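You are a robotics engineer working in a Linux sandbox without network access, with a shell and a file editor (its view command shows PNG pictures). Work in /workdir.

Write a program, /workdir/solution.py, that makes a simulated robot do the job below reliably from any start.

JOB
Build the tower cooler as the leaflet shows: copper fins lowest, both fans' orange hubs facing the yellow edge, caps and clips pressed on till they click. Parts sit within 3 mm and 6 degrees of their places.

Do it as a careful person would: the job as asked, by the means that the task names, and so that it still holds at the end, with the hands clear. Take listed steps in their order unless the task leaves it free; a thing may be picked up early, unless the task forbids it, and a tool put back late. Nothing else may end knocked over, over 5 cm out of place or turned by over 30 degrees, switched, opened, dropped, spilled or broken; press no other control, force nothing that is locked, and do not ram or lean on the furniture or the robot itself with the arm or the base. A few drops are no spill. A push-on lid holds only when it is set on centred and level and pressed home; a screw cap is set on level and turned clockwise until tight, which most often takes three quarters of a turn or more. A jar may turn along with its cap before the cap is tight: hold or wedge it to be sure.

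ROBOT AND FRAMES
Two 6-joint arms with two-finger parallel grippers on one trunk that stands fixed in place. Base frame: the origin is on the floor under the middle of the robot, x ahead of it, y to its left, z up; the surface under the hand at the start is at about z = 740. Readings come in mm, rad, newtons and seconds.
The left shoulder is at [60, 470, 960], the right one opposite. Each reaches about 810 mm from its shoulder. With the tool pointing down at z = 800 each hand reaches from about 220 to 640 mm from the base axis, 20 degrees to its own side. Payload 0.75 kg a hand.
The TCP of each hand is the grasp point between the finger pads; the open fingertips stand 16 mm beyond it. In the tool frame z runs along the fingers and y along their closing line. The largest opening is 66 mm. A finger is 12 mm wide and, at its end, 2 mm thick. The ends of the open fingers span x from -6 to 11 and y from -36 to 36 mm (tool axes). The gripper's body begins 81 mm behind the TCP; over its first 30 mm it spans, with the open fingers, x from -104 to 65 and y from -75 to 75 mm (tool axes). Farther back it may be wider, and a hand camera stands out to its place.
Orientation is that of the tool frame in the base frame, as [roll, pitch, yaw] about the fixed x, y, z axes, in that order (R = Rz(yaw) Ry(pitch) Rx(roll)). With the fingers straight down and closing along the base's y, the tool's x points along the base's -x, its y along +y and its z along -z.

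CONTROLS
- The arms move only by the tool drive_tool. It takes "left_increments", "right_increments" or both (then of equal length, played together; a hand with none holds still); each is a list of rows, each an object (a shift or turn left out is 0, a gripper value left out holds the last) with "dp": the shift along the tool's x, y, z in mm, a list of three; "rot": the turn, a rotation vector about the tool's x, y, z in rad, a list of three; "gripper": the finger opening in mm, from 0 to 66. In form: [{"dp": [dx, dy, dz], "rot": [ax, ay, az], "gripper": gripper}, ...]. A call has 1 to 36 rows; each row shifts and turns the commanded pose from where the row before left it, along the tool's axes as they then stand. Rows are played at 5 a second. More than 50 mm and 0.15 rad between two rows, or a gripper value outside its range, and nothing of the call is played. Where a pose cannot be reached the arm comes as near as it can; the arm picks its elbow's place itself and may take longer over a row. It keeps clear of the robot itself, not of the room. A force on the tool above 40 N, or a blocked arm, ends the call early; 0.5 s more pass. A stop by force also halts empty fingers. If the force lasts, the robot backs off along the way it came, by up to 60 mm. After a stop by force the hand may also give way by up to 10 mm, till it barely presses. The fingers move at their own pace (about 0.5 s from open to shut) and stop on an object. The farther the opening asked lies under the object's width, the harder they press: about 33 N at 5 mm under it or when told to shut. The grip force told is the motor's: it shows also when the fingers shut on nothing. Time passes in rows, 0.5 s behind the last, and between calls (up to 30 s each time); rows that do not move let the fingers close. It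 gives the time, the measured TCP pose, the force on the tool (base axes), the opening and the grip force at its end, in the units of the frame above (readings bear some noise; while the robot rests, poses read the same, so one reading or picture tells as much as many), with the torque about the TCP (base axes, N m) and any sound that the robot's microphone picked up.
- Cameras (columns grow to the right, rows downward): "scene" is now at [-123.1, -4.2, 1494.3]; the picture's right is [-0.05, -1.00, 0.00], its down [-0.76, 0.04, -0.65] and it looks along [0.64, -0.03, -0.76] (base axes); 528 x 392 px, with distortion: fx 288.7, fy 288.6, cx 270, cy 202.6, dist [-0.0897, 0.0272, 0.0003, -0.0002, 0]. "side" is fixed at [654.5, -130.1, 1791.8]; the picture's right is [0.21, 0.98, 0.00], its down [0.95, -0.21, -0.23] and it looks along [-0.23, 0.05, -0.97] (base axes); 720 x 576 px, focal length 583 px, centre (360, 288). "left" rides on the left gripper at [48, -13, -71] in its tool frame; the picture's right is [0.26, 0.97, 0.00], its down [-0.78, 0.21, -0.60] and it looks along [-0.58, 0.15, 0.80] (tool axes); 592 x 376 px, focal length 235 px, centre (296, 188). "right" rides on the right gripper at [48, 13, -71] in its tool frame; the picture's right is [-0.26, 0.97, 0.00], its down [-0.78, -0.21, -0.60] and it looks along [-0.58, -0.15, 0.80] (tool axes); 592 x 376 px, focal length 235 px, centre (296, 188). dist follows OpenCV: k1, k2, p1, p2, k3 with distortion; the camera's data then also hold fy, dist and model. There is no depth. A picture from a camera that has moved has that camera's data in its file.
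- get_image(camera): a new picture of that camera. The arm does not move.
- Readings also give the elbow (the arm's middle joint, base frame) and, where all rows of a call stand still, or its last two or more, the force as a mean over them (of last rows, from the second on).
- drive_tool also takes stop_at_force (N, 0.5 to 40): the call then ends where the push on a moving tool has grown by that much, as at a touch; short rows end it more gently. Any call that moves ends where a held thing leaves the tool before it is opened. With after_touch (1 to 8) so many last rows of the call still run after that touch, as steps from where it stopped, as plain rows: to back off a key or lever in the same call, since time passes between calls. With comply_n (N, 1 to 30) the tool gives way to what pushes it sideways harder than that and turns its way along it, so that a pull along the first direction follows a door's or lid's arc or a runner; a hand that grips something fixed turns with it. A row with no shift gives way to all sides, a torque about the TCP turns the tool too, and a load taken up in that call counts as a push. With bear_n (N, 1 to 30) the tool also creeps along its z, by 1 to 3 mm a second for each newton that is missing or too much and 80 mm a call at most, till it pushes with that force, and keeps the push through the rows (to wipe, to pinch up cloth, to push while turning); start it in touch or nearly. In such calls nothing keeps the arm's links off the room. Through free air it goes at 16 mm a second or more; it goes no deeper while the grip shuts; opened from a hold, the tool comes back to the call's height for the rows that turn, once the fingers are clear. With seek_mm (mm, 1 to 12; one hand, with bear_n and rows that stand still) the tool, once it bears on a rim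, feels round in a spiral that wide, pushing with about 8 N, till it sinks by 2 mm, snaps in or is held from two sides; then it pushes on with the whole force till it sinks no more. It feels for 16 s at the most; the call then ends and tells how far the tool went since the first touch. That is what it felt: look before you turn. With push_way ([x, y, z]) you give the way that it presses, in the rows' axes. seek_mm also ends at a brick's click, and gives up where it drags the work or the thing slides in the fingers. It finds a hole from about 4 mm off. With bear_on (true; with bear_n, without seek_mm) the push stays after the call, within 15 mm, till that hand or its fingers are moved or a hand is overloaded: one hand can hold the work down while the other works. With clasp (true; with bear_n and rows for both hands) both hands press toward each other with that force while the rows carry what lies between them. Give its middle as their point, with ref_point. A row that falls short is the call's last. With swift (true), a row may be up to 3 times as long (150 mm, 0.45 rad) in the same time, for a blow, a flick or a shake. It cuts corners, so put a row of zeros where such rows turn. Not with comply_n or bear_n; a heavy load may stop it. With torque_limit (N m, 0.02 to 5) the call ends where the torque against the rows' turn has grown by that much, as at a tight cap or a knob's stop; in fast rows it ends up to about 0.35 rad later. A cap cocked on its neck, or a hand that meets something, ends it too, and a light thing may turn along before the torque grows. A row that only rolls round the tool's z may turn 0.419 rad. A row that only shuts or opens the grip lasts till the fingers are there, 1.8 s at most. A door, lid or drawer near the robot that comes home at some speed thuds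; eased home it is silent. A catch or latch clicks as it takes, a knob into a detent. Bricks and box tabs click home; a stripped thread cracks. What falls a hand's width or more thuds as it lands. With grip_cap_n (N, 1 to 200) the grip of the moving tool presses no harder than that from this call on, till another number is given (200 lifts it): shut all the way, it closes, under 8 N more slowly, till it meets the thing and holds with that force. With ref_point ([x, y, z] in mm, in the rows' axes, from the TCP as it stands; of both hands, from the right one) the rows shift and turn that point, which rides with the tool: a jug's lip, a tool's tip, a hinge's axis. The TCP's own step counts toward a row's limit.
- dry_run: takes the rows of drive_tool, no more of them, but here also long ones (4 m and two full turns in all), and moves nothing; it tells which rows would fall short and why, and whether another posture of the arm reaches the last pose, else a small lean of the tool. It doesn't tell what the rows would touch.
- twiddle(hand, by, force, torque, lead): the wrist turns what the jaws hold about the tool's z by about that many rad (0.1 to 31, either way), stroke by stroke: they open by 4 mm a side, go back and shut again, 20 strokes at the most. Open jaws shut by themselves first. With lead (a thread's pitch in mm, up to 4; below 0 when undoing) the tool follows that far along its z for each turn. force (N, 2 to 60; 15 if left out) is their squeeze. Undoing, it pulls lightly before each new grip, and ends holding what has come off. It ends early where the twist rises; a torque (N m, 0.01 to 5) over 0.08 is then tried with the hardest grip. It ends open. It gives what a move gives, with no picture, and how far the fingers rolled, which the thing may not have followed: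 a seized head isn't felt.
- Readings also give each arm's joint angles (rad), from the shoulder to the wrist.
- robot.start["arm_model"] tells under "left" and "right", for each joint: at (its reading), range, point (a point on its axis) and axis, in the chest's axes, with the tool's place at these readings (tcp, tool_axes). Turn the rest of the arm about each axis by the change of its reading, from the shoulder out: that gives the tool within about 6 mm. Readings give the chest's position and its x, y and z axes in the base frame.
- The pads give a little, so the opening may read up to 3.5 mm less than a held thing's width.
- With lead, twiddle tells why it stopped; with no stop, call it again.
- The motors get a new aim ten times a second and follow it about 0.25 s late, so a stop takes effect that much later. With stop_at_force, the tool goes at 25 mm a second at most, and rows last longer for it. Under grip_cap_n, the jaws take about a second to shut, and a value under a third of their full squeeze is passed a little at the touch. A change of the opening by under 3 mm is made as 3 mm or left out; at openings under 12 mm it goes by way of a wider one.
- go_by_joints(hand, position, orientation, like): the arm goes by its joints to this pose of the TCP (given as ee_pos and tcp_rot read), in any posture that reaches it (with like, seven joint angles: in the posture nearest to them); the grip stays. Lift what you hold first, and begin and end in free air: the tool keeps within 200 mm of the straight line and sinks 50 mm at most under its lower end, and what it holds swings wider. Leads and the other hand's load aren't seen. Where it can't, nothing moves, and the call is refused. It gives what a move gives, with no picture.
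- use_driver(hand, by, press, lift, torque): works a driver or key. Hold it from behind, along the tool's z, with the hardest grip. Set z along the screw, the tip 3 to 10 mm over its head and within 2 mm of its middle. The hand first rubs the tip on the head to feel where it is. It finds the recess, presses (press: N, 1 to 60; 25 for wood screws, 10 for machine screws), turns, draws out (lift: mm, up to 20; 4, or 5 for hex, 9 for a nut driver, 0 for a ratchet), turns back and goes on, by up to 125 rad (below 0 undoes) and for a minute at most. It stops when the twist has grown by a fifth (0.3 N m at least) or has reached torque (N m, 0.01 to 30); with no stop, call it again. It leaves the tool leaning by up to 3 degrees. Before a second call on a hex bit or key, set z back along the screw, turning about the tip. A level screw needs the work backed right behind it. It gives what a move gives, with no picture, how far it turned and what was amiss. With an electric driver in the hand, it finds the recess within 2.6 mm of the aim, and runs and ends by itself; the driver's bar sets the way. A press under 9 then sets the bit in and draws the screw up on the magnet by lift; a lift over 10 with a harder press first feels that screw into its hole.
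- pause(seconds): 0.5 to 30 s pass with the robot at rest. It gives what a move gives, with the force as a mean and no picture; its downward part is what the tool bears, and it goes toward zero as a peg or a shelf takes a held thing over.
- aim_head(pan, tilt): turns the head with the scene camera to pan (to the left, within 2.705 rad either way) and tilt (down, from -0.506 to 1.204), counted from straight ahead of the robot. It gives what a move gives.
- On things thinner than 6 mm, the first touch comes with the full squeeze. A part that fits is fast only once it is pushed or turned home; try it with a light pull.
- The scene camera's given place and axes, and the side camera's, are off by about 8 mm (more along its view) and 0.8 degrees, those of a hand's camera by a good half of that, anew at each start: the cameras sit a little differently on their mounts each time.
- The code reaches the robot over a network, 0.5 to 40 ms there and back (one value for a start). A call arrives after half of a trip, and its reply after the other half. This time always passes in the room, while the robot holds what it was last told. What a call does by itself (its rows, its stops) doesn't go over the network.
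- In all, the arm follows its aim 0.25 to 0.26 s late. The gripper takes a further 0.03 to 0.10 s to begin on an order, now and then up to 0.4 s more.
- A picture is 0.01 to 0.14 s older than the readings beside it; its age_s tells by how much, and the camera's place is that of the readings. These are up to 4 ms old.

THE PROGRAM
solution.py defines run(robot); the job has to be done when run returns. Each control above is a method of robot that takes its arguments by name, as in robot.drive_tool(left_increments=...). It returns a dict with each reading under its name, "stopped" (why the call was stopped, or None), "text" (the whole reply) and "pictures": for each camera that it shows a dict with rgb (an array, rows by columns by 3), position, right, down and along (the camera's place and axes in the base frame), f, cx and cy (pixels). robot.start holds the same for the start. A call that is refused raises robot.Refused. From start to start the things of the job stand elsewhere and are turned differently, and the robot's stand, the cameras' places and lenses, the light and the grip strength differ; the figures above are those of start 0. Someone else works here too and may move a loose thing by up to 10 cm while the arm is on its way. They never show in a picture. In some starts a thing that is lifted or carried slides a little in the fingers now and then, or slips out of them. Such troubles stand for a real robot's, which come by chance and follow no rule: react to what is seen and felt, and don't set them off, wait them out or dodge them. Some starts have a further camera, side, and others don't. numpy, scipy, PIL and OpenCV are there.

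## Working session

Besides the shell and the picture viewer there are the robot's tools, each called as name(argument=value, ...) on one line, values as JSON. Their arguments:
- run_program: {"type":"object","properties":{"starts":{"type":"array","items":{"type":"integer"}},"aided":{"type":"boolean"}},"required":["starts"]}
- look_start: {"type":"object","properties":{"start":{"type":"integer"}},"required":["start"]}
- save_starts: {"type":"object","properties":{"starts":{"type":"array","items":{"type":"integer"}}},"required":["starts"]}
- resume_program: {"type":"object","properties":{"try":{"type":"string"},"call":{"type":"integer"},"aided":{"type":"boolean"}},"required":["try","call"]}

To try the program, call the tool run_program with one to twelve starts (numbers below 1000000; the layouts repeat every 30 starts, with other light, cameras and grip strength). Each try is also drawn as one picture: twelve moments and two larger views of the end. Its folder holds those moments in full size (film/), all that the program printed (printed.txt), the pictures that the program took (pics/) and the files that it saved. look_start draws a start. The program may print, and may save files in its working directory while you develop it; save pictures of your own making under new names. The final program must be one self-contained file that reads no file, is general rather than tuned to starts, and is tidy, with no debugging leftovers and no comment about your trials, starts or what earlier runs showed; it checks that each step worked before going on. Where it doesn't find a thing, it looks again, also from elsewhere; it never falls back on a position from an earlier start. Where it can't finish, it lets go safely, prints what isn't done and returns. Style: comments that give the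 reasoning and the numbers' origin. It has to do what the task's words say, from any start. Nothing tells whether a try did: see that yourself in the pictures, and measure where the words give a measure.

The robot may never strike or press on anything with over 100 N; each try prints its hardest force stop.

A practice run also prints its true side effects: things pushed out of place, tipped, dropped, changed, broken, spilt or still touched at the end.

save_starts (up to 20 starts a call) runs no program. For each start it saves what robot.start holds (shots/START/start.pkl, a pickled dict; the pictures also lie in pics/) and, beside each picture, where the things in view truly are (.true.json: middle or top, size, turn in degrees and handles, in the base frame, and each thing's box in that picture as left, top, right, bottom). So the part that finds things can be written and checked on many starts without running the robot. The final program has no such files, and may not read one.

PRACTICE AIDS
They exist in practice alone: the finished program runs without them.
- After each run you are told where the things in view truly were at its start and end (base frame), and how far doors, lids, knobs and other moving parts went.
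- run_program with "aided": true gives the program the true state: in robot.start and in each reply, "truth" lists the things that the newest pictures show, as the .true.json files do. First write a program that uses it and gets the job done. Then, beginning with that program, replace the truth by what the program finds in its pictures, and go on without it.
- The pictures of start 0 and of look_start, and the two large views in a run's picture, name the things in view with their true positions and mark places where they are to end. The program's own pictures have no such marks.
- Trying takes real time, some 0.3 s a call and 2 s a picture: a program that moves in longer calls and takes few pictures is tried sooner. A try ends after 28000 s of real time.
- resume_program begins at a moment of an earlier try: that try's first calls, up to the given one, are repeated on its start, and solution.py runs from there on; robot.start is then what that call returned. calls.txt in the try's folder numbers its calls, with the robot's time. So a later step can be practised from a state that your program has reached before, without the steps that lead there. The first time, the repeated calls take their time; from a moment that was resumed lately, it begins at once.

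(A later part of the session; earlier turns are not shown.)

```bash
cd /workdir && cat src/h_bench.py
```

```text
# Views that cover the bench: (x, y, the way the camera looks).  The second set looks from other
# sides, for what the first one missed.
VIEWS = [{"right": [(300, -110, 0.2), (420, -110, 0.2), (540, -110, 0.2), (670, -110, 0.2), (670, -380, 0.2), (540, -380, 0.2),
                    (420, -380, 0.2), (300, -380, 0.2), (400, -270, 1.7), (450, -80, 1.7), (520, -380, -1.2)],
          "left": [(300, 170, -0.2), (420, 170, -0.2), (540, 170, -0.2), (620, 60, -0.2), (400, 20, -1.8), (430, 250, 1.0)]},
         {"right": [(x, y, yaw) for y, yaw in ((-480, -1.0), (-330, 1.2), (-180, -0.6), (-30, 1.2)) for x in (290, 430, 570, 690)],
          "left": [(x, y, yaw) for y, yaw in ((300, -1.2), (120, 0.6)) for x in (300, 450, 600)]}]
CELL = BENCH[1, 0] - BENCH[0, 0]
GRID = len(set(BENCH[:, 1])), len(set(BENCH[:, 0]))
NOWHERE = np.zeros(GRID, bool)


def cells(points):
    """Row and column of the bench's grid under each point."""
    index = np.clip(np.rint((points[..., 1::-1] - BENCH[0, 1::-1]) / CELL), 0, np.subtract(GRID, 1)).astype(int)
    return index[..., 0], index[..., 1]


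def hull(rows, columns):
    """The grid cells between these."""
    return cv2.fillConvexPoly(np.zeros(GRID, np.uint8), cv2.convexHull(np.c_[columns, rows].astype(np.int32)), 1) > 0


def grown(mask, margin):
    """The grid cells within this distance of these; a negative margin shrinks them."""
    disc = cv2.getStructuringElement(cv2.MORPH_ELLIPSE, (2 * round(abs(margin) / CELL) + 1,) * 2)
    return (cv2.dilate if margin > 0 else cv2.erode)(mask.astype(np.uint8), disc) > 0


def broad(mask):
    """These grid cells, without the specks and spurs among them."""
    return grown(grown(mask, -8), 8)


def depth_in(mask):
    """For each grid cell, the distance to the nearest one that is not among these."""
    return CELL * cv2.distanceTransform(mask.astype(np.uint8), cv2.DIST_L2, 5)


def footprint(kind, pose, margin=0.0):
    """The grid cells under a part."""
    return grown(hull(*cells(corners_of(kind, pose))), margin)


def middle(part):
    return centre_of(part.kind, part.pose)


def believed(stays):
    """The best attested stays of each kind.  Larger parts go first, and what would stand
    inside one of them is some detail of it."""
    chosen = []
    for kind, count in COUNTS.items():
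        taken = np.zeros(GRID, bool)
        for part in chosen:
            if part.kind != "cover" or kind == "fan":
                taken |= footprint(part.kind, part.pose, 20 if kind == "fan" and part.kind in PACKS else 0)
        candidates = [s for s in stays if s.kind == kind and (kind == "clip" or not taken[cells(middle(s))])]
        chosen += sorted(candidates, key=lambda s: -s.evidence)[:count]
    return chosen


class Bench:
    """The parts that are still loose, the tower, and where the mat is bare."""

    def __init__(self, robot):
        self.arms = [Arm(robot, "left"), Arm(robot, "right")]
        self.loose = []
        self.lost = []                  # parts that are not where they were
        self.core = None
        self.sited = False              # whether the core stands where it is to be built on
        self.built = []                 # (kind, pose on the core) of what has been put on
        self.tower = SHAPES["core"]
        self.mat = np.zeros(GRID, bool)
        self.props = NOWHERE            # where other things than parts stand on the mat
        self.leeway = np.ones(GRID)     # the distance to those; negative under them
        self.dead_ends = []             # the places at which something seemed to lie that could not be taken

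    def other(self, arm):
        return self.arms[arm is self.arms[0]]

    def shape_of(self, part):
        return self.tower if part is self.core else SHAPES[part.kind]

    def standing(self, but=None):
        return [part for part in self.loose + [self.core] if part not in (None, but)]

    def add_to_tower(self, kind, seat):
        """The more play a part has on the tower, the less its edges say about where the rods are."""
        self.built.append((kind, seat))
        self.tower = Shape().add(self.tower).add(SHAPES[kind], seat, {"cap": 1.0, "cover": 0.5, "cradle": 0.5}.get(kind, 0.1))

    def take_away(self, part):
        """What lay with bare mat all round it leaves bare mat."""
        self.loose.remove(part)
        under = footprint(part.kind, part.pose, 12 if part.kind == "fan" else 8)
        around = footprint(part.kind, part.pose, 20) & ~under
        for other in self.standing():
            around &= ~footprint(other.kind, other.pose, 8)
        if around.any() and self.mat[around].mean() > 0.85:
            self.mat |= under & ~self.props

    def lose(self, part):
        """Note that a part has to be looked for; returns the trouble to be raised."""
        if part in self.loose:
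            self.take_away(part)
        self.lost.append(part)
        return Trouble("the %s is not where it was" % part.kind)

    def note_mat(self, picture):
        """Where a picture shows bare mat, but not so far off and so aslant that a pixel spans over 5 mm of it."""
        pixels, sights = picture.project(BENCH + TABLE * UP), picture.eye - BENCH - TABLE * UP
        sharp = norm(sights, axis=1) ** 2 < 5 * picture.focal * sights[:, 2]
        bare = cv2.erode(colours(picture)["mat"].astype(np.uint8), np.ones((2, 2), np.uint8))
        self.mat |= (sharp & picture.shows(pixels) & (picture.at(bare, pixels) > 0)).reshape(GRID)
        self.note_props(self.props & ~broad(self.mat))      # specks of mat may be only mirrored in a cap

    def find_props(self):
        """Whatever covers a wide patch of the mat and is no part is a prop: the packs' tray, a plate with pegs, the leaflet."""
        covered = hull(*np.nonzero(broad(self.mat))) & ~self.mat
        for part in self.standing():
            if part.kind in ("core", "cradle", "cover", "fan"):
                covered &= ~footprint(part.kind, part.pose, 4)
        self.note_props(covered & grown(grown(covered, -16), 24))

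    def note_props(self, props):
        self.props = broad(props)
        inside, outside = depth_in(self.props), np.minimum(depth_in(~self.props), 99)
        self.leeway = gaussian_filter(np.where(self.props, CELL / 2 - inside, outside - CELL / 2), 0.7)

    def leeway_of(self, points):
        """How far these points keep from the props.  The flat ones are 8 mm high, and a grip may be 2 mm too high."""
        low = points[points[:, 2] < TABLE + 6]
        return map_coordinates(self.leeway, (low - BENCH[0]).T[1::-1] / CELL, order=1, mode="nearest").min(initial=99)

    @property
    def brink(self):
        """The x beyond which nothing bounces off the bench if it is dropped: 130 mm behind the mat's front edge."""
        return BENCH[0, 0] + CELL * np.argmax(self.mat.mean(0) > 0.3) + 130

    def look(self, arm):
        picture = arm.look()
        self.note_mat(picture)
        return picture

    def view(self, arm, target, distance, yaw=None):
        """A picture of a place, or None if the arm cannot get one."""
        pose = arm.viewpoint(np.asarray(target, float), distance, yaw)
        if pose is not None and arm.load is None:
            self.other(arm).park()
            arm.travel(pose, grip=0)
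            return arm.look()

    def nearest_arm(self, place):
        return min(self.arms, key=lambda arm: (arm.load is not None, norm(place - arm.shoulder)))

    def closer_views(self, part, k):
        """Two views from either side of a part; the larger k, the more from the side."""
        place = middle(part)
        arm = self.nearest_arm(place)
        if part.kind == "fan" and k and not part.awkward:       # its faces show best at the wide picture's ends
            outward = np.arctan2(*(place - arm.shoulder)[1::-1])
            return [(arm, place + side * (60 + 30 * k) * part.pose[:3, 1], 250, outward + wrap(heading(part.pose) - outward, np.pi)) for side in (-1, 1)]
        return [(arm, place + side * 50 * part.pose[:3, level_axis(part.pose)], 260, side * (0.4 + 0.5 * k)) for side in (-1, 1)]

    def wide_views(self, views):
        return [(arm, (x, y, TABLE), 370, yaw) for arm in self.arms[::-1] for x, y, yaw in views[arm.side]]

    # ---- finding everything
    def survey(self):
        """Look over the whole bench, and again closely at whatever stays doubtful."""
        pictures, sightings = [], []

        def take(views):
            for picture in filter(None, (self.view(*view) for view in views)):
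                pictures.append(copy.copy(picture))     # without the large maps that are made next
                sightings.extend(Sighting(picture, kind, fit) for kind, fit in parts_in(picture))
            return believed(reconciled(self.arms, sightings))

        for views in VIEWS:
            parts = take(self.wide_views(views))
            for k in range(3):
                closer = [view for part in parts if part.doubtful for view in self.closer_views(part, k)]
                parts = take(closer) if closer else parts
            if len(parts) == sum(COUNTS.values()) and not any(part.doubtful for part in parts):
                break
        while pictures:
            picture = pictures.pop()
            picture.camera = picture.arm.pose_at(picture.q) @ picture.arm.mount
            self.note_mat(picture)
        for part in parts:
            print("   survey", part.kind, part.pose[:3, 3], round(lean(part.pose) / DEG), round(part.evidence, 2), round(part.hub, 2))
            part.settle()
            if part.kind == "cap" and any(p.kind == "cover" and footprint(p.kind, p.pose)[cells(middle(part))] for p in parts):
                part.pose = level(part.pose, TABLE + PLATE)
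        # What has not been seen is searched for one by one, beginning in the middle of the bench.
        self.lost = [Stay(kind, shift(450, -100, TABLE)) for kind in COUNTS for _ in range(COUNTS[kind] - sum(p.kind == kind for p in parts))]
        self.core = next(part for part in parts + self.lost if part.kind == "core")
        self.loose = [part for part in parts if part is not self.core]
        self.find_props()

    # ---- finding one part again
    def screens_for(self, part):
        """(shape, pose) of what may hide some of a part."""
        return [(self.shape_of(p), p.pose) for p in self.standing(part) if norm(p.pose[:3, 3] - part.pose[:3, 3]) < 160]

    def unaccounted(self, part, pose):
        """Whether what was seen at this pose can be this part: it is not one that is known, or some detail of one."""
        place, (apart, clear) = centre_of(part.kind, pose), (8, 3) if part.kind == "cap" else (14, 0)
        if sum(norm(place - other) < 12 for other in self.dead_ends) > 1:
            return False
        return corners_of(part.kind, pose)[:, 2].min() > TABLE - 20 and all(
            norm(middle(p) - place) > apart if p.kind == part.kind else self.shape_of(p).depth(carry(inv(p.pose), place[None]))[0] < -clear
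            for p in self.standing(part))

    def borne(self, stay):
        """Whether the bench, a prop or a part is under what was seen.  If not, it may be a drawing in the leaflet."""
        corners = corners_of(stay.kind, stay.pose)
        return corners[:, 2].min() < TABLE + 20 or any(
            self.shape_of(p).depth(carry(inv(p.pose), corners)).max() > -15 for p in self.standing())

    def strays(self, picture, part):
        """Sightings of this part's kind, however it lies, that no known part accounts for."""
        kind, others = part.kind, self.standing(part)
        tower = [(self.tower, self.core.pose)] * (part is not self.core)

        def unknown(fit):
            return self.unaccounted(part, fit.pose)

        if kind == "cap":       # a sighting does not tell its height, so the known caps are blanked out
            for pose in [p.pose for p in others if p.kind == kind] + [self.core.pose @ seat for k, seat in self.built if k == kind]:
                picture.blind |= picture.outline(SHAPES[kind], pose, 2)
            fits = sorted(caps_in(picture, tower), key=lambda fit: norm((fit.pose - part.pose)[:2, 3]))
            return [Sighting(picture, kind, fit) for fit in fits]
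        fits = list(filter(unknown, sighted(picture, kind, lies_of(kind)[0])))
        if not any(fit.share > 0.85 for fit in fits):
            # It may lie on the tower; or against or under something, and have no outline on that side.
            on_tower, blanked = BENCH[norm((BENCH - self.core.pose[:3, 3])[:, :2], axis=1) < 75], copy.copy(picture)
            blanked.blind = np.bitwise_or.reduce([picture.blind] + [picture.outline(self.shape_of(p), p.pose, 2) for p in others])
            for view, rise, places in ((picture, 0, BENCH), (picture, 40, on_tower), (picture, 100, on_tower), (blanked, 0, BENCH)):
                for lie in lies_of(kind):
                    fits += filter(unknown, sighted(view, kind, lie._replace(rest=shift(z=rise) @ lie.rest), True, places))
        return [Sighting(picture, kind, fit, tower) for fit in distinct(fits, lambda pose: centre_of(kind, pose))]

    def sight_again(self, picture, part, stay):
        """The sightings of a lost part near where it was last seen: from some sides a clip or a
        cradle looks much the same whichever way up it is."""
        if part.kind == "cap":
            misses = [(norm(picture.project(s.pose[:3, 3]) - picture.project(stay.pose[:3, 3])), s) for s in self.strays(picture, part)]
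            return [s for miss, s in sorted(misses, key=lambda item: item[0])[:1] if miss < 25]

        def fit_from(pose, spread):
            starts = [turned(pose, a * DEG, centre) for a in (-6, 0, 6)]
            fit = picture.find(SHAPES[part.kind], starts, 20, spread, screens, 5)
            return picture.fit(SHAPES[part.kind], fit.pose, spread, screens=screens)

        def fit_turned(x, y):
            fit = fit_from(stay.pose @ shift(*centre) @ turn(x * DEG, y * DEG) @ shift(*-centre), (15, 15, 15, 0.15, 0.15, 0.15))
            square = grounded(part.kind, fit.pose)
            if square is not None:      # that is how most things come to rest, so it is believed if it fits about as well
                other = fit_from(square, prior_in(inv(square)[:3, :3], (15, 15, 2, 0.008, 0.008, 0.15)))
                fit = other if other.share > fit.share - 0.04 else fit
            return fit if convincing(picture, part.kind, fit) and fit.seen > 50 else None

        screens, centre, fits = self.screens_for(stay) if part is not self.core else (), centre_of(part.kind, np.eye(4)), []
        for roll in {"clip": (0, 90, 180, 270), "cradle": (0, 180)}.get(part.kind, (0,)):
            fits += filter(None, [fit_turned(0, roll)])
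            if part.kind not in ("core", "clip") and not any(fit.share > 0.85 and fit.seen > 150 for fit in fits):
                # What leans on something may have been taken for upright, or the other way round.
                leaning = filter(None, (fit_turned(x, roll + y) for x, y in ((30, 0), (-30, 0), (0, 30), (0, -30))))
                fits += sorted(leaning, key=lambda fit: fit.merit)[-1:]
        return [Sighting(picture, part.kind, fit, screens) for fit in fits]

    def examine(self, part, views):
        """Whether further views bear out these (lists of sightings) of a lost part; if so it gets its new pose."""
        stay = consensus(views)
        for k in range(3):
            for picture in filter(None, (self.view(*view) for view in self.closer_views(stay, k))):
                views.append(self.sight_again(picture, part, stay))
                stay = consensus(views)
            print("   examine", part.kind, middle(stay), round(lean(stay.pose) / DEG), [[(round(s.share, 2), s in stay.sightings) for s in v] for v in views], round(stay.hub, 2))
            if len(stay.sightings) <= k + 1:
                return False
            if not stay.doubtful:
                break
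        if stay.doubtful or stay.sunken or not self.borne(stay) or not self.unaccounted(part, stay.pose):
            return False
        stay.settle()
        if part.kind == "cap" and norm(middle(stay) - middle(part)) < 12:       # these views do not tell how it lies
            stay.pose = shift(*middle(stay) - middle(part)) @ part.pose
        part.pose, part.flat, part.rest = stay.pose, stay.flat, stay.rest
        return True

    def look_for(self, part, views, tried):
        """Whether one of these views shows a lost part.  No place is tried more than twice."""
        for picture in filter(None, (self.view(*view) for view in views)):
            self.note_mat(picture)
            if part is self.core and self.built:        # its colours are covered up by now
                if self.measure(picture, part, 110, range(-40, 41, 10), least=0.6):
                    return True
                continue
            for sighting in self.strays(picture, part):
                if sum(norm(centre_of(part.kind, sighting.pose) - place) < 25 for place in tried) < 2:
                    tried.append(centre_of(part.kind, sighting.pose))
                    if self.examine(part, [[sighting] + self.sight_again(picture, part, Stay(part.kind, sighting.pose))]):
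                        return True
        return False

    def look_round(self, part, place):
        """Whether slanting views from all round a place, taken together, show a lost part.
        One picture alone seldom tells how something leans."""
        views = [(self.nearest_arm(place), place + side * carry(turn(z=yaw), (0, 130, 0)), 320, yaw) for yaw in (0.8, 0, -0.8) for side in (-1, 1)]
        pictures = list(filter(None, (self.view(*view) for view in views)))
        poses = carved(pictures, part.kind, place, [(self.shape_of(p), p.pose) for p in self.standing()]) if pictures else ()
        options = [[self.sight_again(picture, part, Stay(part.kind, pose)) for picture in pictures] for pose in poses]
        options = [(consensus(views), views) for views in options if any(views)]
        options.sort(key=lambda option: -sum(s.merit for s in option[0].sightings))
        print("   round", [(middle(stay).round(), round(lean(stay.pose) / DEG), len(stay.sightings), round(stay.evidence, 2)) for stay, _ in options])
        return any(self.examine(part, views) for stay, views in options[:3] if len(stay.sightings) > 1 and self.unaccounted(part, stay.pose))

    def find_again(self, part, everywhere=True):
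        """Look for a lost part, first around its last place; whether it was found."""
        last, tried = part.pose[:3, 3] * (1, 1, 0) + TABLE * UP, []
        found = (self.look_for(part, [(self.nearest_arm(last), last, 340, yaw) for yaw in (None, 1.0, -1.0)], tried)
                 or everywhere and (part.kind not in ("core", "cap") and self.look_round(part, last)
                                    or self.look_for(part, [view for views in VIEWS for view in self.wide_views(views)], tried)))
        self.loose += [part] * (found and part is not self.core)
        return found

    # ---- finding one part exactly
    def has_ground(self, cap, pose):
        """Whether a cap could rest at this pose: on the bench, well onto a prop, on a part, or on something beside the mat."""
        place = centre_of("cap", pose)
        grounds = [self.leeway < -3, *(footprint(p.kind, p.pose) for p in self.standing(cap)), ~grown(self.mat, 12)]
        return place[2] < TABLE + 10 or any(ground[cells(place)] for ground in grounds)

    def measure(self, picture, part, reach, turns=(0,), screens=(), least=0.5):
        """Update a part's pose from a picture, if at least this share of its edges is found."""
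        screens = list(screens) + self.screens_for(part)
        if part.kind == "cap":
            fits = cap_near(picture, part.pose, reach)
            fit = max(fits, key=lambda fit: fit.share + 0.04 * (fit is fits[0]) + 0.2 * self.has_ground(part, fit.pose))
        else:
            start, spread = part.resting(), (10, 10, 1.5, 0.004, 0.004, 0.1) if part.flat else (10, 10, 2.5, 0.025, 0.025, 0.1)
            fit = picture.find(self.shape_of(part), [turned(start, a * DEG) for a in turns], reach, prior_in(inv(start)[:3, :3], spread), screens)
        print("   measure", part.kind, round(fit.share, 2), round(fit.seen), offset(part.pose, fit.pose) * (1, 1, 1, 57, 57, 57),
              "" if part.kind == "cap" else painted(picture, PAINT[part.kind], fit.pose)[:, 0])
        if fit.share > least:
            part.pose = fit.pose
        return fit.share > least
```

```bash
cd /workdir && cat src/j_skills.py
```

```text
# ======================================================================================
# Handling: taking a part, setting it down, and getting it into a hand that can put it on.
# ======================================================================================
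class Handler(Planner):
    def regard_load(self, arm):
        """Measure how the part sits in the fingers.  They centre it and square it up along their closing
        line, but it may have slid between them or swung about that line; that is believed only on good evidence."""
        kind, picture, tool = arm.load.kind, self.look(arm), arm.pose
        back = inv(arm.taken)

        def fitted(start, expected, spread, reaches):
            return picture.fit(SHAPES[kind], tool @ start, prior_in(back[:3, :3], spread, carry(back, TIP)), reaches, expected=tool @ expected)

        # A clip's ends are hidden or out of the picture, so where it was taken counts for more.
        fit = fitted(arm.grasp, arm.taken, (0.5, 0.4, 0.7, 0.01, 0.007, 0.02) if kind == "clip" else (1.5, 0.4, 0.7, 0.01, 0.015, 0.02), (4, 2.5, 1.5))
        print("   load", kind, round(fit.share, 2), round(fit.seen), offset(arm.grasp, inv(tool) @ fit.pose) * (1, 1, 1, 57, 57, 57))
        least = fit.share + 0.1
        for x, z, swing in lattice((0, -5, 5), (0, 4, -4), (0, -7, 7, -15, 15, -26, 26)):
            if least > 0.97:
                break
            start = shift(*TIP + (x, 0, z)) @ turn(y=swing * DEG) @ shift(*-TIP) @ inv(back)
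            other = fitted(start, start, (3, 0.4, 1.5, 0.01, 0.06, 0.02), (7, 4, 2.5, 1.5))
            merit = other.share - (abs(x) + abs(z)) / 200 - abs(swing) / 400
            if merit > least and other.seen > 0.6 * fit.seen:
                fit, least, arm.taken = other, merit, inv(tool) @ other.pose
                print("   LOAD", kind, round(fit.share, 2), round(fit.seen), offset(arm.grasp, inv(tool) @ fit.pose) * (1, 1, 1, 57, 57, 57))
        if fit.share < 0.4:
            raise Trouble("the %s sits oddly in the fingers" % kind)
        arm.grasp, arm.picture = inv(tool) @ fit.pose, picture
        return picture

    def reach_for(self, arm, part, grip, above=20):
        """Look, come nearer and look again, go down and shut the fingers.  Returns the part's pose in the tool frame."""
        planned, place = part.pose, middle(part)
        part.failed.append(grip.tool)
        self.other(arm).park()
        arm.travel(arm.drawn_in(shift(z=above - 20) @ part.pose @ grip.tool @ shift(15, 0, -70)), grip=grip.opening)
        if not self.measure(self.look(arm), part, 14, (-8, 0, 8), least=0.35 if part.kind == "cap" else 0.5):
            raise self.lose(part)
        if part.kind == "cap":      # from this far, its place is sure but not how it lies
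            part.pose = shift(*middle(part) - place) @ planned
        arm.move(arm.drawn_in(shift(z=above) @ part.pose @ grip.tool))
        if not self.measure(self.look(arm), part, 5):
            raise self.lose(part)
        if part.kind == "cap" and part.pose[:3, 2] @ planned[:3, 2] < 0.97:
            raise Trouble("the cap lies otherwise than it seemed")
        T = part.pose @ grip.tool
        for height in (above - 8, 4):
            arm.move(arm.drawn_in(shift(z=height) @ T), pace=10)
        arm.move(T, pace=10, free=False)
        if (arm.pose - T)[2, 3] > 1.5:
            arm.move(shift(z=-1) @ T, pace=10, free=False)
        if (arm.pose - T)[2, 3] > 3.5:
            raise self.missed(part, "met something beside")
        miss = offset(T, arm.pose)
        arm.set_grip(0)
        print("   pick", part.kind, arm.side, "pitch %.0f skew %.0f" % (grip.pitch / DEG, grip.skew / DEG), "miss", miss[:3], "width", arm.opening, grip.hold.width, arm.reply[arm.side + "_grasp_force"])
        # The pads give, so the opening reads up to 3.5 mm less than the width; more, and a part has jammed askew.
        if not max(grip.hold.width - 4, 0.8) < arm.opening < grip.hold.width + (0.6 if grip.skew else 2):
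            if part.kind == "cap" and arm.opening < 1:      # it stands lower than it seemed
                part.pose = shift(z=TABLE + 6 - middle(part)[2]) @ part.pose
            arm.set_grip(grip.opening)
            raise self.missed(part, "missed")
        part.failed.pop()
        return shift(-miss[0], 0, -miss[2]) @ grip.held

    def missed(self, part, how):
        """Another grip is tried next.  If that fails too, the part is looked at afresh from several sides."""
        if len(part.failed) % 2 == 0:
            self.lose(part)
        return Trouble("the fingers %s the %s" % (how, part.kind))

    def pick(self, arm, part, grip):
        """Take a part.  If grips keep failing on one that may be wedged or leaning, it gets a push first."""
        way = not part.flat and len(part.failed) % 4 == 3 and self.best_shove(part)
        if way and not way.blockers:
            self.shove(way)
            raise Trouble("the %s had to be pushed free" % part.kind)
        arm.take(part, grip, self.reach_for(arm, part, grip))
        self.take_away(part)
        arm.move(arm.drawn_in(shift(z=25) @ arm.pose), pace=8)
        self.regard_load(arm)

    def let_go(self, arm, spare):
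        arm.load = None
        arm.set_grip(min(WIDEST, arm.hold.width + spare))

    def put(self, arm, goal):
        """Set the load down on the mat and see that it lies there."""
        part = arm.load
        self.other(arm).park()
        arm.travel(shift(z=22) @ goal @ inv(arm.grasp))
        with contextlib.suppress(Trouble):      # however it sits, it has to be set down
            self.regard_load(arm)
        T = goal @ inv(arm.grasp)
        arm.move(shift(z=6) @ T, pace=10)
        arm.move(shift(z=-2) @ T, pace=5, free=False)
        miss = (arm.pose @ arm.grasp - goal)[:3, 3]
        print("   put miss", miss)
        if miss[2] > 4:
            self.mat &= ~footprint(part.kind, goal, 12)
            raise Trouble("something lies where the %s was to go" % part.kind)
        part.lay(shift(*miss[:2]) @ goal, True, on_mat(part.kind, tilt_of(goal)))
        if part.kind == "cap":
            part.pose = cap_at((*middle(part)[:2], TABLE + 6), tilt_of(goal), heading(goal, 1) - np.pi / 2)
        arm.relax()
        self.loose.append(part)
        self.let_go(arm, 12)
        arm.move(shift(z=22) @ T, pace=12)
        if not self.measure(self.look(arm), part, 8, (-6, 0, 6)):
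            raise self.lose(part)

    def clear(self, way, reserved=NOWHERE, depth=0):
        """Set aside one of the things that hinder this way; whether there was any."""
        hindrances = self.lying_on(way.part) + way.blockers
        if hindrances:
            self.set_aside(hindrances[0], reserved | footprint(way.part.kind, way.part.pose, 30), depth + 1)
        return bool(hindrances)

    def move_part(self, part, find_goals, pitches=ANY_PITCH, reserved=NOWHERE, depth=0):
        """Take a part to the best of the places that find_goals() lists; whether there was a way."""
        for _ in range(5 if depth < 4 else 0):
            way = self.plan(part, find_goals(), 25, pitches)
            if way is None:
                break
            if not self.clear(way, reserved, depth):
                self.pick(way.arm, part, way.grip)
                self.put(way.arm, way.goal)
                return True
        return False

    def set_aside(self, part, reserved, depth=0):
        """Move a part to a free place outside the reserved cells.  If it is hemmed in, it is pushed clear."""
        rest = on_mat(part.kind, tilt_of(part.pose))
        if any(self.move_part(part, lambda: self.handy_spots(part, rest, reserved, arm), ANY_PITCH, reserved, depth) for arm in self.arms[::-1]):
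            return
        way = self.push_clear(part) or self.best_shove(part)
        if way is not None:
            self.shove(way)
        raise Trouble("the %s cannot be lifted out of the way" % part.kind)

    def relay(self, part, finals):
        """Set a part down where one of these (cost, arm, grip) can take it."""
        finals = sorted((final for final in finals if final[0] < np.inf), key=lambda final: final[0])
        if not finals:
            raise Failure("the %s's place on the tower is out of reach" % part.kind)
        for count in (10, 60):
            few = [final for arm in self.arms for final in [f for f in finals if f[1] is arm][:count]]
            if self.move_part(part, lambda: self.relay_spots(part, few)):
                return
        if not self.nudge(part):
            if self.set_right(part):
                raise Trouble("the %s had to be pushed free" % part.kind)
            self.dead_ends.append(middle(part))
            self.lose(part)
            raise Trouble("the %s seems to lie where it cannot be taken" % part.kind)

    def push_along(self, way):
        """Push a part with the shut fingertips."""
        arm, (start, end) = way.arm, way.grip
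        print("   push along", way.part.kind, offset(way.part.pose, way.goal) * (1, 1, 1, 57, 57, 57))
        self.other(arm).park()
        arm.travel(shift(z=25) @ start, grip=0)
        for height in (12, 5, 1):
            arm.move(shift(z=height) @ start, pace=10)
        self.lose(way.part)     # in case the push ends early
        arm.move(shift(z=1) @ end, pace=6, free=False, stop_at_force=20)      # less than would shift the tower
        arm.move(arm.drawn_in(shift(z=25) @ end), pace=10)
        self.lost.remove(way.part)
        way.part.pose = way.goal
        self.loose.append(way.part)

    def shove(self, way):
        """A push after which the part, and whatever the fingers may have brushed, has to be found again."""
        way.part.failed.append(way.grip[0])
        self.push_along(way)
        for part in {way.part, *way.blockers}:
            self.lose(part)

    def nudge(self, part):
        """Push a part at the edge of reach so that it comes nearer or turns to where it can be gripped;
        whether there was a way."""
        way = self.push_into_reach(part)
        if way is not None and not self.clear(way):
            self.push_along(way)
            if not self.measure(self.view(way.arm, middle(part), 230) or self.look(way.arm), part, 25, range(-30, 31, 6)):
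                raise self.lose(part)
        return way is not None

    def roll_up(self, way):
        """A fan that lies flat, or a cradle that lies upside down, is too wide for the fingers.  So one of them
        bears on its top, which lets the other press on its side, and they roll it over its far edge.  Neither
        slides if the two forces are about equal."""
        arm, part, (edge, hands) = way.arm, way.part, way.grip
        print("   roll up", arm.side, edge[:3, 3], heading(edge) / DEG, hands[0][:3, 2], round(way.cost))
        edge = inv(part.pose) @ edge
        self.other(arm).park()
        arm.travel(arm.drawn_in(shift(z=50) @ part.pose @ edge @ hands[0]), grip=WIDEST)
        self.measure(self.look(arm), part, 10, (-4, 0, 4))
        edge = part.pose @ edge
        part.failed.append(edge @ hands[0])
        for aside, height in ((3, 20), (3, 6), (-2, 2), (0, -3)):
            arm.move(edge @ shift(0, aside, height) @ hands[0], pace=10 if height > 5 else 4, free=height > 5)
        try:
            arm.move(arm.pose, press=13)
            arm.set_grip(58, grip_cap_n=13)
            print("   rolled", arm.opening, arm.reply[arm.side + "_force"], arm.reply[arm.side + "_grasp_force"])
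            for stage in (hands[1:2], hands[2:len(ROLL)]):
                arm.move(*(edge @ T for T in stage), press=13)
                print("   rolled", arm.opening, arm.reply[arm.side + "_force"], arm.reply[arm.side + "_grasp_force"], (arm.pose - edge @ stage[-1])[:3, 3])
                if arm.opening < 59:
                    raise Trouble("the fingers slid off the %s" % part.kind)
            arm.move(*(edge @ T for T in hands[len(ROLL):]), pace=6, press=7)
            print("   tipped", (arm.pose - edge @ hands[-1])[:3, 3])
        finally:
            self.lose(part)
            arm.relax()
            arm.set_grip(WIDEST, grip_cap_n=200)
        arm.move(shift(z=8) @ arm.pose, arm.drawn_in(shift(z=8) @ arm.pose @ shift(z=-50)), pace=10)

    def set_right(self, part):
        """One step toward making a part that fell awkwardly lie so that it can be gripped; whether there was one."""
        flat = part.kind in ("fan", "cradle") and np.ptp(corners_of(part.kind, part.pose)[:, 2]) < 40 and middle(part)[2] < TABLE + 35
        roll = flat and self.best_roll(part, part.pose, self.room([part]))
        way = roll or (flat and self.push_to_roll(part)) or self.best_shove(part)
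        if way is not None and not self.clear(way):
            if roll:
                self.roll_up(way)
            else:
                self.shove(way)
        return way is not None

    def turn_cap(self, cap):
        """Give a cap a quarter turn toward upright: take it with the hand leaning one way, and set it
        down with the hand leaning the other way.  It rocks the last 10 degrees by itself."""
        rest = shift(z=1) @ on_mat("cap", tilt_of(cap.pose) - 80)
        hemmed_in = not cap.flat and -4 < self.leeway[cells(middle(cap))] < 16      # too near a prop for leaning fingers
        if hemmed_in or not self.move_part(cap, lambda: self.handy_spots(cap, rest), STEEP):
            self.relay(cap, [(cost, self.arms[1], grip) for cost, grip in grips(cap, STEEP[:1], False) if not grip.hold.cost])

    def fetch(self, kind, goals, rise):
        """Take a part of this kind in a grip with which it can go to one of the goals: (arm, goal)."""
        for _ in range(10):
            parts = [part for part in self.loose if part.kind == kind and not part.awkward]
            if not parts:
                raise Failure("no %s can be found that lies fit for a grip" % kind)
            parts.sort(key=lambda part: norm(part.pose[:3, 3] - self.core.pose[:3, 3]))
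            upright = [part for part in parts if tilt_of(part.pose) == 0]
            ways = [way for way in (self.plan(part, goals, rise, GENTLE, True) for part in upright) if way]
            if ways:
                way = min(ways, key=lambda way: way.cost + 80 * len(self.lying_on(way.part)))
                if not self.clear(way):
                    self.pick(way.arm, way.part, way.grip)
                    return way.arm, way.goal
            elif upright:
                self.relay(upright[0], [(cost + self.best_goal(arm, grip.held, grip.hold.width, goals, rise)[0], arm, grip)
                                        for cost, grip in grips(upright[0], GENTLE, True) if not grip.skew for arm in self.arms])
            elif kind == "cap":
                self.turn_cap(parts[0])
            else:
                taken = self.fetch_lying_clip(parts, goals, rise)
                if taken:
                    return taken
        raise Trouble("no way to take the %s" % kind)

    # ---- turning a clip upright between the two hands
    def fetch_lying_clip(self, clips, goals, rise):
        """Returns (arm, goal), or None after a step that only prepares the way."""
        def last_leg(taker):
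            options = [(abs(pitch) + self.best_goal(taker, grip.held, OVER_BAR.width, goals, rise)[0], grip)
                       for pitch in GENTLE for grip in (Grip(OVER_BAR, flip, pitch * DEG) for flip in (0, np.pi))]
            return sorted((option for option in options if option[0] < np.inf), key=lambda option: option[0])[:3]

        onward = {giver: last_leg(self.other(giver)) for giver in self.arms}
        givers = [giver for giver in self.arms if onward[giver]]
        ways = [Way(cost + onward[giver][0][0] + 80 * len(self.lying_on(clip)), clip, giver, grip, None, blockers)
                for giver in givers for clip in clips for cost, grip, blockers in self.picks(giver, clip, GENTLE, True)]
        for way in sorted(ways, key=lambda way: way.cost)[:8]:
            _, pose, grip = self.meeting(way.arm, way.grip.held, onward[way.arm])
            if pose is not None:
                if self.clear(way):
                    return None
                self.pick(way.arm, way.part, way.grip)
                self.hand_over(way.arm, pose, grip)
                taker = self.other(way.arm)
                return taker, self.best_goal(taker, grip.held, OVER_BAR.width, goals, rise)[1]
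        return self.relay(clips[0], [(cost + onward[giver][0][0], giver, grip) for giver in givers
                                     for cost, grip in grips(clips[0], GENTLE, True) if not grip.skew and grip.hold.cost < 6])

    def meeting(self, giver, held, options):
        """Where the other hand can take the clip over with one of these (cost, grip): (cost, the clip's pose, grip)."""
        taker, best = self.other(giver), (np.inf, None, None)
        giving = carry(inv(held), hand_points(22))
        for cost, grip in options:
            if cKDTree(giving).query(carry(grip.tool, hand_points(grip.opening)))[0].min() < 9:
                continue
            # The giver's fingers should not stand between the taker's camera and the socket.
            cost += 10 * (carry(grip.held @ inv(held), TIP)[0] > 0)
            for yaw, roll, _ in lattice(np.arange(0, 360, 20), (35, 45, 55), 0):
                axes = turn(z=yaw * DEG) @ turn(y=roll * DEG)
                # Each hand keeps to its own side.
                if (axes @ (inv(held) - grip.tool))[1, 2] * np.sign(giver.shoulder[1]) < -1.1:
                    for place in lattice((330, 380, 430), (-80, 0, 80), TABLE + 210):
                        pose = shift(*place) @ axes
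                        T, U = pose @ inv(held), pose @ grip.tool
                        if giver.reaches(T, 25) and taker.reaches(U, 25):
                            total = cost + posture_cost(giver, T) + posture_cost(taker, U) + abs(roll - 45) / 5 + abs(place[1]) / 40
                            best = min(best, (total, pose, grip), key=lambda item: item[0])
        return best

    def hand_over(self, giver, pose, grip):
        """One hand holds the clip out, turned by half a right angle, and the other takes it from
        the side that is to be its top."""
        taker, clip = self.other(giver), giver.load
        print("   meeting", giver.side, pose[:3, 3], heading(pose) / DEG, lean(pose) / DEG)
        giver.travel(pose @ inv(giver.grasp))
        self.regard_load(giver)
        pose = giver.pose @ giver.grasp
        # From afar the taker sees both ends of the bar.  The giver's fingers keep it square about its x.
        taker.travel(pose @ grip.tool @ shift(22, 0, -85), grip=grip.opening)
        for spread, slides in (((4, 4, 3, 0.008, 0.025, 0.06), (0, -6, 6)), ((1.5, 0.4, 0.5, 0.003, 0.01, 0.02), (0,))):
            picture = taker.look()
            fit = max((picture.fit(SHAPES["clip"], pose @ shift(y=slide), spread, (10, 6, 4, 2.5, 1.5), [(finger_shape(giver.opening), giver.pose)], pose)
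                       for slide in slides), key=lambda fit: fit.share)
            print("   sees", round(fit.share, 2), round(fit.seen), offset(pose, fit.pose) * (1, 1, 1, 57, 57, 57))
            if fit.share > 0.45:
                pose = fit.pose
            taker.move(pose @ grip.tool @ shift(z=-20), pace=15)
        T = pose @ grip.tool
        for back in (12, 7, 3, 0):
            taker.move(T @ shift(z=-back), pace=8)
        miss = offset(T, taker.pose)
        taker.set_grip(0)
        print("   took", miss * (1, 1, 1, 57, 57, 57), taker.opening)
        if not -4 < taker.opening - grip.hold.width < 2:
            taker.set_grip(grip.opening)
            raise Trouble("the handover missed")
        taker.take(clip, grip, shift(-miss[0], 0, -miss[2]) @ grip.held)
        self.let_go(giver, 12)
        giver.move(giver.pose @ shift(z=-60), pace=15)
        giver.park()
        self.regard_load(taker)
```

```bash
cd /workdir && cat src/g_world.py
```

```text
# ======================================================================================
# The bench: where the parts lie.  The same sightings teach the arms' errors, because a part
# that lies still has to appear in one place, level, from every posture of both arms.
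# ======================================================================================
COUNTS = {"core": 1, "cradle": 1, "cover": 1, "copper": 2, "aluminium": 4, "fan": 2, "clip": 2, "cap": 4}
ERROR_SPREAD = np.array([0.012, 0.012, 0.012, 0.035, 0.03, 0.07, 6, 3, 4, 1, 1, 1, 0.005, 0.005, 0.005])
READING_SPREAD = np.array([0.4, 0.4, 0.4, 0.004, 0.004, 0.004])     # what these errors leave unexplained
HALF_TURN = turn(z=np.pi)


class Sighting:
    def __init__(self, picture, kind, fit, screens=()):
        self.arm, self.q, self.kind, self.share, self.merit = picture.arm, picture.q, kind, fit.share, fit.merit
        self.seen = inv(picture.camera) @ fit.pose
        self.hub = hub_vote(picture, fit.pose, screens) if kind == "fan" else 0.0
        self.misfit = 0.0       # against the other sightings of the part: the sum of six squared deviations
        # Blur makes a part look a little larger or smaller, so its distance is less sure than the fit says.
        along = np.r_[carry(inv(fit.pose), picture.eye), 0, 0, 0] * 0.012
        self.variance = inv(fit.info + np.diag([1e-4] * 3 + [1.0] * 3)) + np.outer(along, along)

    @property
    def pose(self):
        return self.arm.pose_at(self.q) @ self.arm.mount @ self.seen

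    def turn_like(self, pose):
        """All but the core look the same after half a turn, and a cap after any."""
        if self.kind == "cap":
            self.seen = self.seen @ turn(z=heading(pose) - heading(self.pose))
        elif self.kind != "core" and self.pose[:3, 0] @ pose[:3, 0] < 0:
            flip = np.array([-1, -1, 1, -1, -1, 1])
            self.seen, self.hub, self.variance = self.seen @ HALF_TURN, -self.hub, self.variance * np.outer(flip, flip)

    def linearise(self, pose):
        """The miss against this pose, and its change with each of the arm's errors."""
        frames = [shift(*self.arm.errors[6:9]) @ T for T in self.arm.chain(self.q + self.arm.errors[:6])]
        here = frames[-1] @ step(self.arm.errors[9:]) @ self.arm.mount @ self.seen
        axes = np.array([T[:3, k] for T, k in zip(frames, JOINT_AXES)] + list(frames[-1][:3, :3].T))
        pivots = np.array([T[:3, 3] for T in frames[:6] + frames[-1:] * 3])
        turns = np.c_[np.cross(axes, here[:3, 3] - pivots), axes]
        shifts = np.c_[np.vstack([np.eye(3), axes[6:]]), np.zeros((6, 3))]
        twists = np.vstack([turns[:6], shifts, turns[6:]])
        return offset(pose, here), (twists.reshape(-1, 3) @ pose[:3, :3]).reshape(-1, 6).T


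class Stay:
    """A part's time in one place, with the sightings of it there."""

    def __init__(self, kind, pose, sightings=()):
        self.kind, self.pose, self.sightings = kind, pose, list(sightings)
        self.rest = shift(z=TABLE + 3) if kind == "cap" else RESTS[kind][0]     # a pose with its height and tilt
        self.flat = kind not in ("cap", "clip")     # whether those are sure, as it lies on the mat or on its pegs
        self.failed = []                            # the hand's poses, in its frame, that did not take it

    def lay(self, pose, flat, rest=None):
        self.pose, self.rest, self.flat, self.failed = pose, pose if rest is None else rest, flat, []

    def resting(self):
        """The pose, put back to the known height and tilt; one picture tells those too poorly."""
        pose = self.pose @ turn(*np.cross(self.rest[2, :3], self.pose[2, :3]))
        return shift(z=self.rest[2, 3] - pose[2, 3]) @ pose

    @property
    def evidence(self):
        return sum(s.share - 0.55 for s in self.sightings)

    @property
    def hub(self):
        return sum(s.hub for s in self.sightings)

    @property
    def doubtful(self):
        """It takes two or three sightings to be sure of a part, and a sight of a fan's face."""
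        return self.evidence < 0.6 or (self.kind == "fan" and abs(self.hub) < 0.3 and not self.awkward)

    @property
    def sunken(self):
        """Whether it would reach deeper into the bench than a picture errs."""
        return corners_of(self.kind, self.pose)[:, 2].min() < TABLE - 7

    @property
    def awkward(self):
        """Whether it lies so that no grip suits it."""
        return self.kind != "cap" and (lean(self.pose) > 120 * DEG if self.kind == "clip" else lean(self.pose) > 40 * DEG)

    def settle(self):
        """Round the pose off to the way that the part must be lying."""
        if self.hub < 0:
            self.pose = self.pose @ HALF_TURN
        above = self.pose[2, 3] - TABLE
        if self.kind == "cap" and above < 12.5:       # on the mat, or on something 8 mm thick
            self.pose = level(self.pose, TABLE + 8 * (above > 3.8))
        elif self.kind != "cap" and not self.flat:
            if self.kind == "fan":      # it is the same on each of its edges
                self.pose = max((self.pose @ FAN_FACE @ turn(z=k * np.pi / 2) @ inv(FAN_FACE) for k in range(4)), key=lambda pose: pose[2, 2])
            rests = [on_mat(self.kind, tilt_of(self.pose))] + [lie.rest for lie in lies_of(self.kind) if self.kind != "clip"]
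            rests = [rest for rest in rests if (np.abs(self.pose[2] - rest[2]) < (0.05, 0.04, 0.12, 3.5)).all()]
            self.lay(self.pose, bool(rests), *rests[:1])
            self.pose = self.resting()

    def rest_error(self):
        """How far the pose is from lying as expected, in deviations, and the derivative."""
        up = self.pose[2, :3]
        tilt = 0.003 if self.flat or self.kind == "cap" else 0.07 if self.kind == "clip" else 0.3
        spread = np.array([tilt, tilt, tilt, 1.0 if self.flat else 10.0])
        J = np.zeros((4, 6))
        J[:3, 3:], J[3, :3] = np.cross(np.eye(3), up), up
        return (self.pose[2] - self.rest[2]) / spread, J / spread[:, None]


def adjust(arms, stays, rounds=4):
    """Least squares over the stays' poses and the errors of both arms or none; outliers fade out."""
    size = 15 * len(arms) + 6 * len(stays)
    for _ in range(rounds):
        H, g = np.zeros((size, size)), np.zeros(size)
        for k, arm in enumerate(arms):
            own = np.arange(15 * k, 15 * k + 15)
            H[own, own] += ERROR_SPREAD ** -2
            g[own] += arm.errors / ERROR_SPREAD ** 2
        for k, stay in enumerate(stays):
            own = 15 * len(arms) + np.arange(6 * k, 6 * k + 6)
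            miss, J = stay.rest_error()
            H[np.ix_(own, own)] += J.T @ J + 1e-6 * np.eye(6)
            g[own] += J.T @ miss
            for s in stay.sightings:
                s.turn_like(stay.pose)
                miss, J = s.linearise(stay.pose)
                W = inv(s.variance + J[:, 9:] * READING_SPREAD ** 2 @ J[:, 9:].T)
                s.misfit = miss @ W @ miss
                W /= 1 + s.misfit / 10
                J, both = (np.c_[J, -np.eye(6)], np.r_[15 * arms.index(s.arm) + np.arange(15), own]) if arms else (-np.eye(6), own)
                H[np.ix_(both, both)] += J.T @ W @ J
                g[both] += J.T @ W @ miss
        change = -np.linalg.solve(H, g)
        for k, arm in enumerate(arms):
            arm.errors = arm.errors + change[15 * k:15 * k + 15]
        for stay, d in zip(stays, change[15 * len(arms):].reshape(-1, 6)):
            stay.pose = stay.pose @ step(d)


def consensus(views):
    """The stay on which most views of one part agree, however it may lie.  A view is a list of
    the sightings that one picture allows; its poorer ones count for less."""
    stays, worth = [], {s: s.merit / max(other.merit for other in view) - 0.7 for view in views for s in view}
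    for seed in list(worth)[::-1]:
        axis = seed.pose[:3, 2]
        stay = Stay(seed.kind, seed.pose, [max(view, key=lambda s: s.pose[:3, 2] @ axis + worth[s]) for view in views if view])
        stay.lay(stay.pose, False)
        adjust([], [stay])
        stay.sightings = [s for s in stay.sightings if s.misfit < 50]
        adjust([], [stay])
        stays.append(stay)
    return max(stays, key=lambda stay: sum(map(worth.get, stay.sightings)) + 0.1 * stay.evidence - stay.sunken)


def grouped(sightings, gate):
    """Sightings of one kind that agree within gate(kind) become one stay."""
    stays = []
    for s in sorted(sightings, key=lambda s: -s.share):
        pose = s.pose
        if s.kind != "clip":        # along the line of sight to the height at which it should be
            eye, height = (s.arm.pose_at(s.q) @ s.arm.mount)[:3, 3], Stay(s.kind, pose).rest[2, 3]
            pose = shift(*eye + (pose[:3, 3] - eye) * (height - eye[2]) / (pose[2, 3] - eye[2])) @ turn(z=heading(pose))
        period = 2 * np.pi if s.kind in ("core", "clip") else np.pi
        near = [(norm(stay.pose[:2, 3] - pose[:2, 3]), k) for k, stay in enumerate(stays) if stay.kind == s.kind
                and (s.kind == "cap" or abs(wrap(heading(stay.pose, 1) - heading(pose, 1), period)) < 0.35)]
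        if near and min(near)[0] < gate(s.kind):
            stays[min(near)[1]].sightings.append(s)
        else:
            stays.append(Stay(s.kind, pose, [s]))
    return stays


def reconciled(arms, sightings):
    """Before the arms are known, only the parts that exist once can be matched between pictures."""
    sure = [s for s in sightings if s.kind not in ("fan", "cap", "clip")]
    adjust(arms, grouped(sure, lambda kind: 90 if COUNTS[kind] == 1 else 0), 6)
    adjust(arms, grouped(sure, lambda kind: 25))
    stays = grouped(sightings, lambda kind: 11 if kind == "cap" else 15)
    adjust(arms, stays)
    return stays
```

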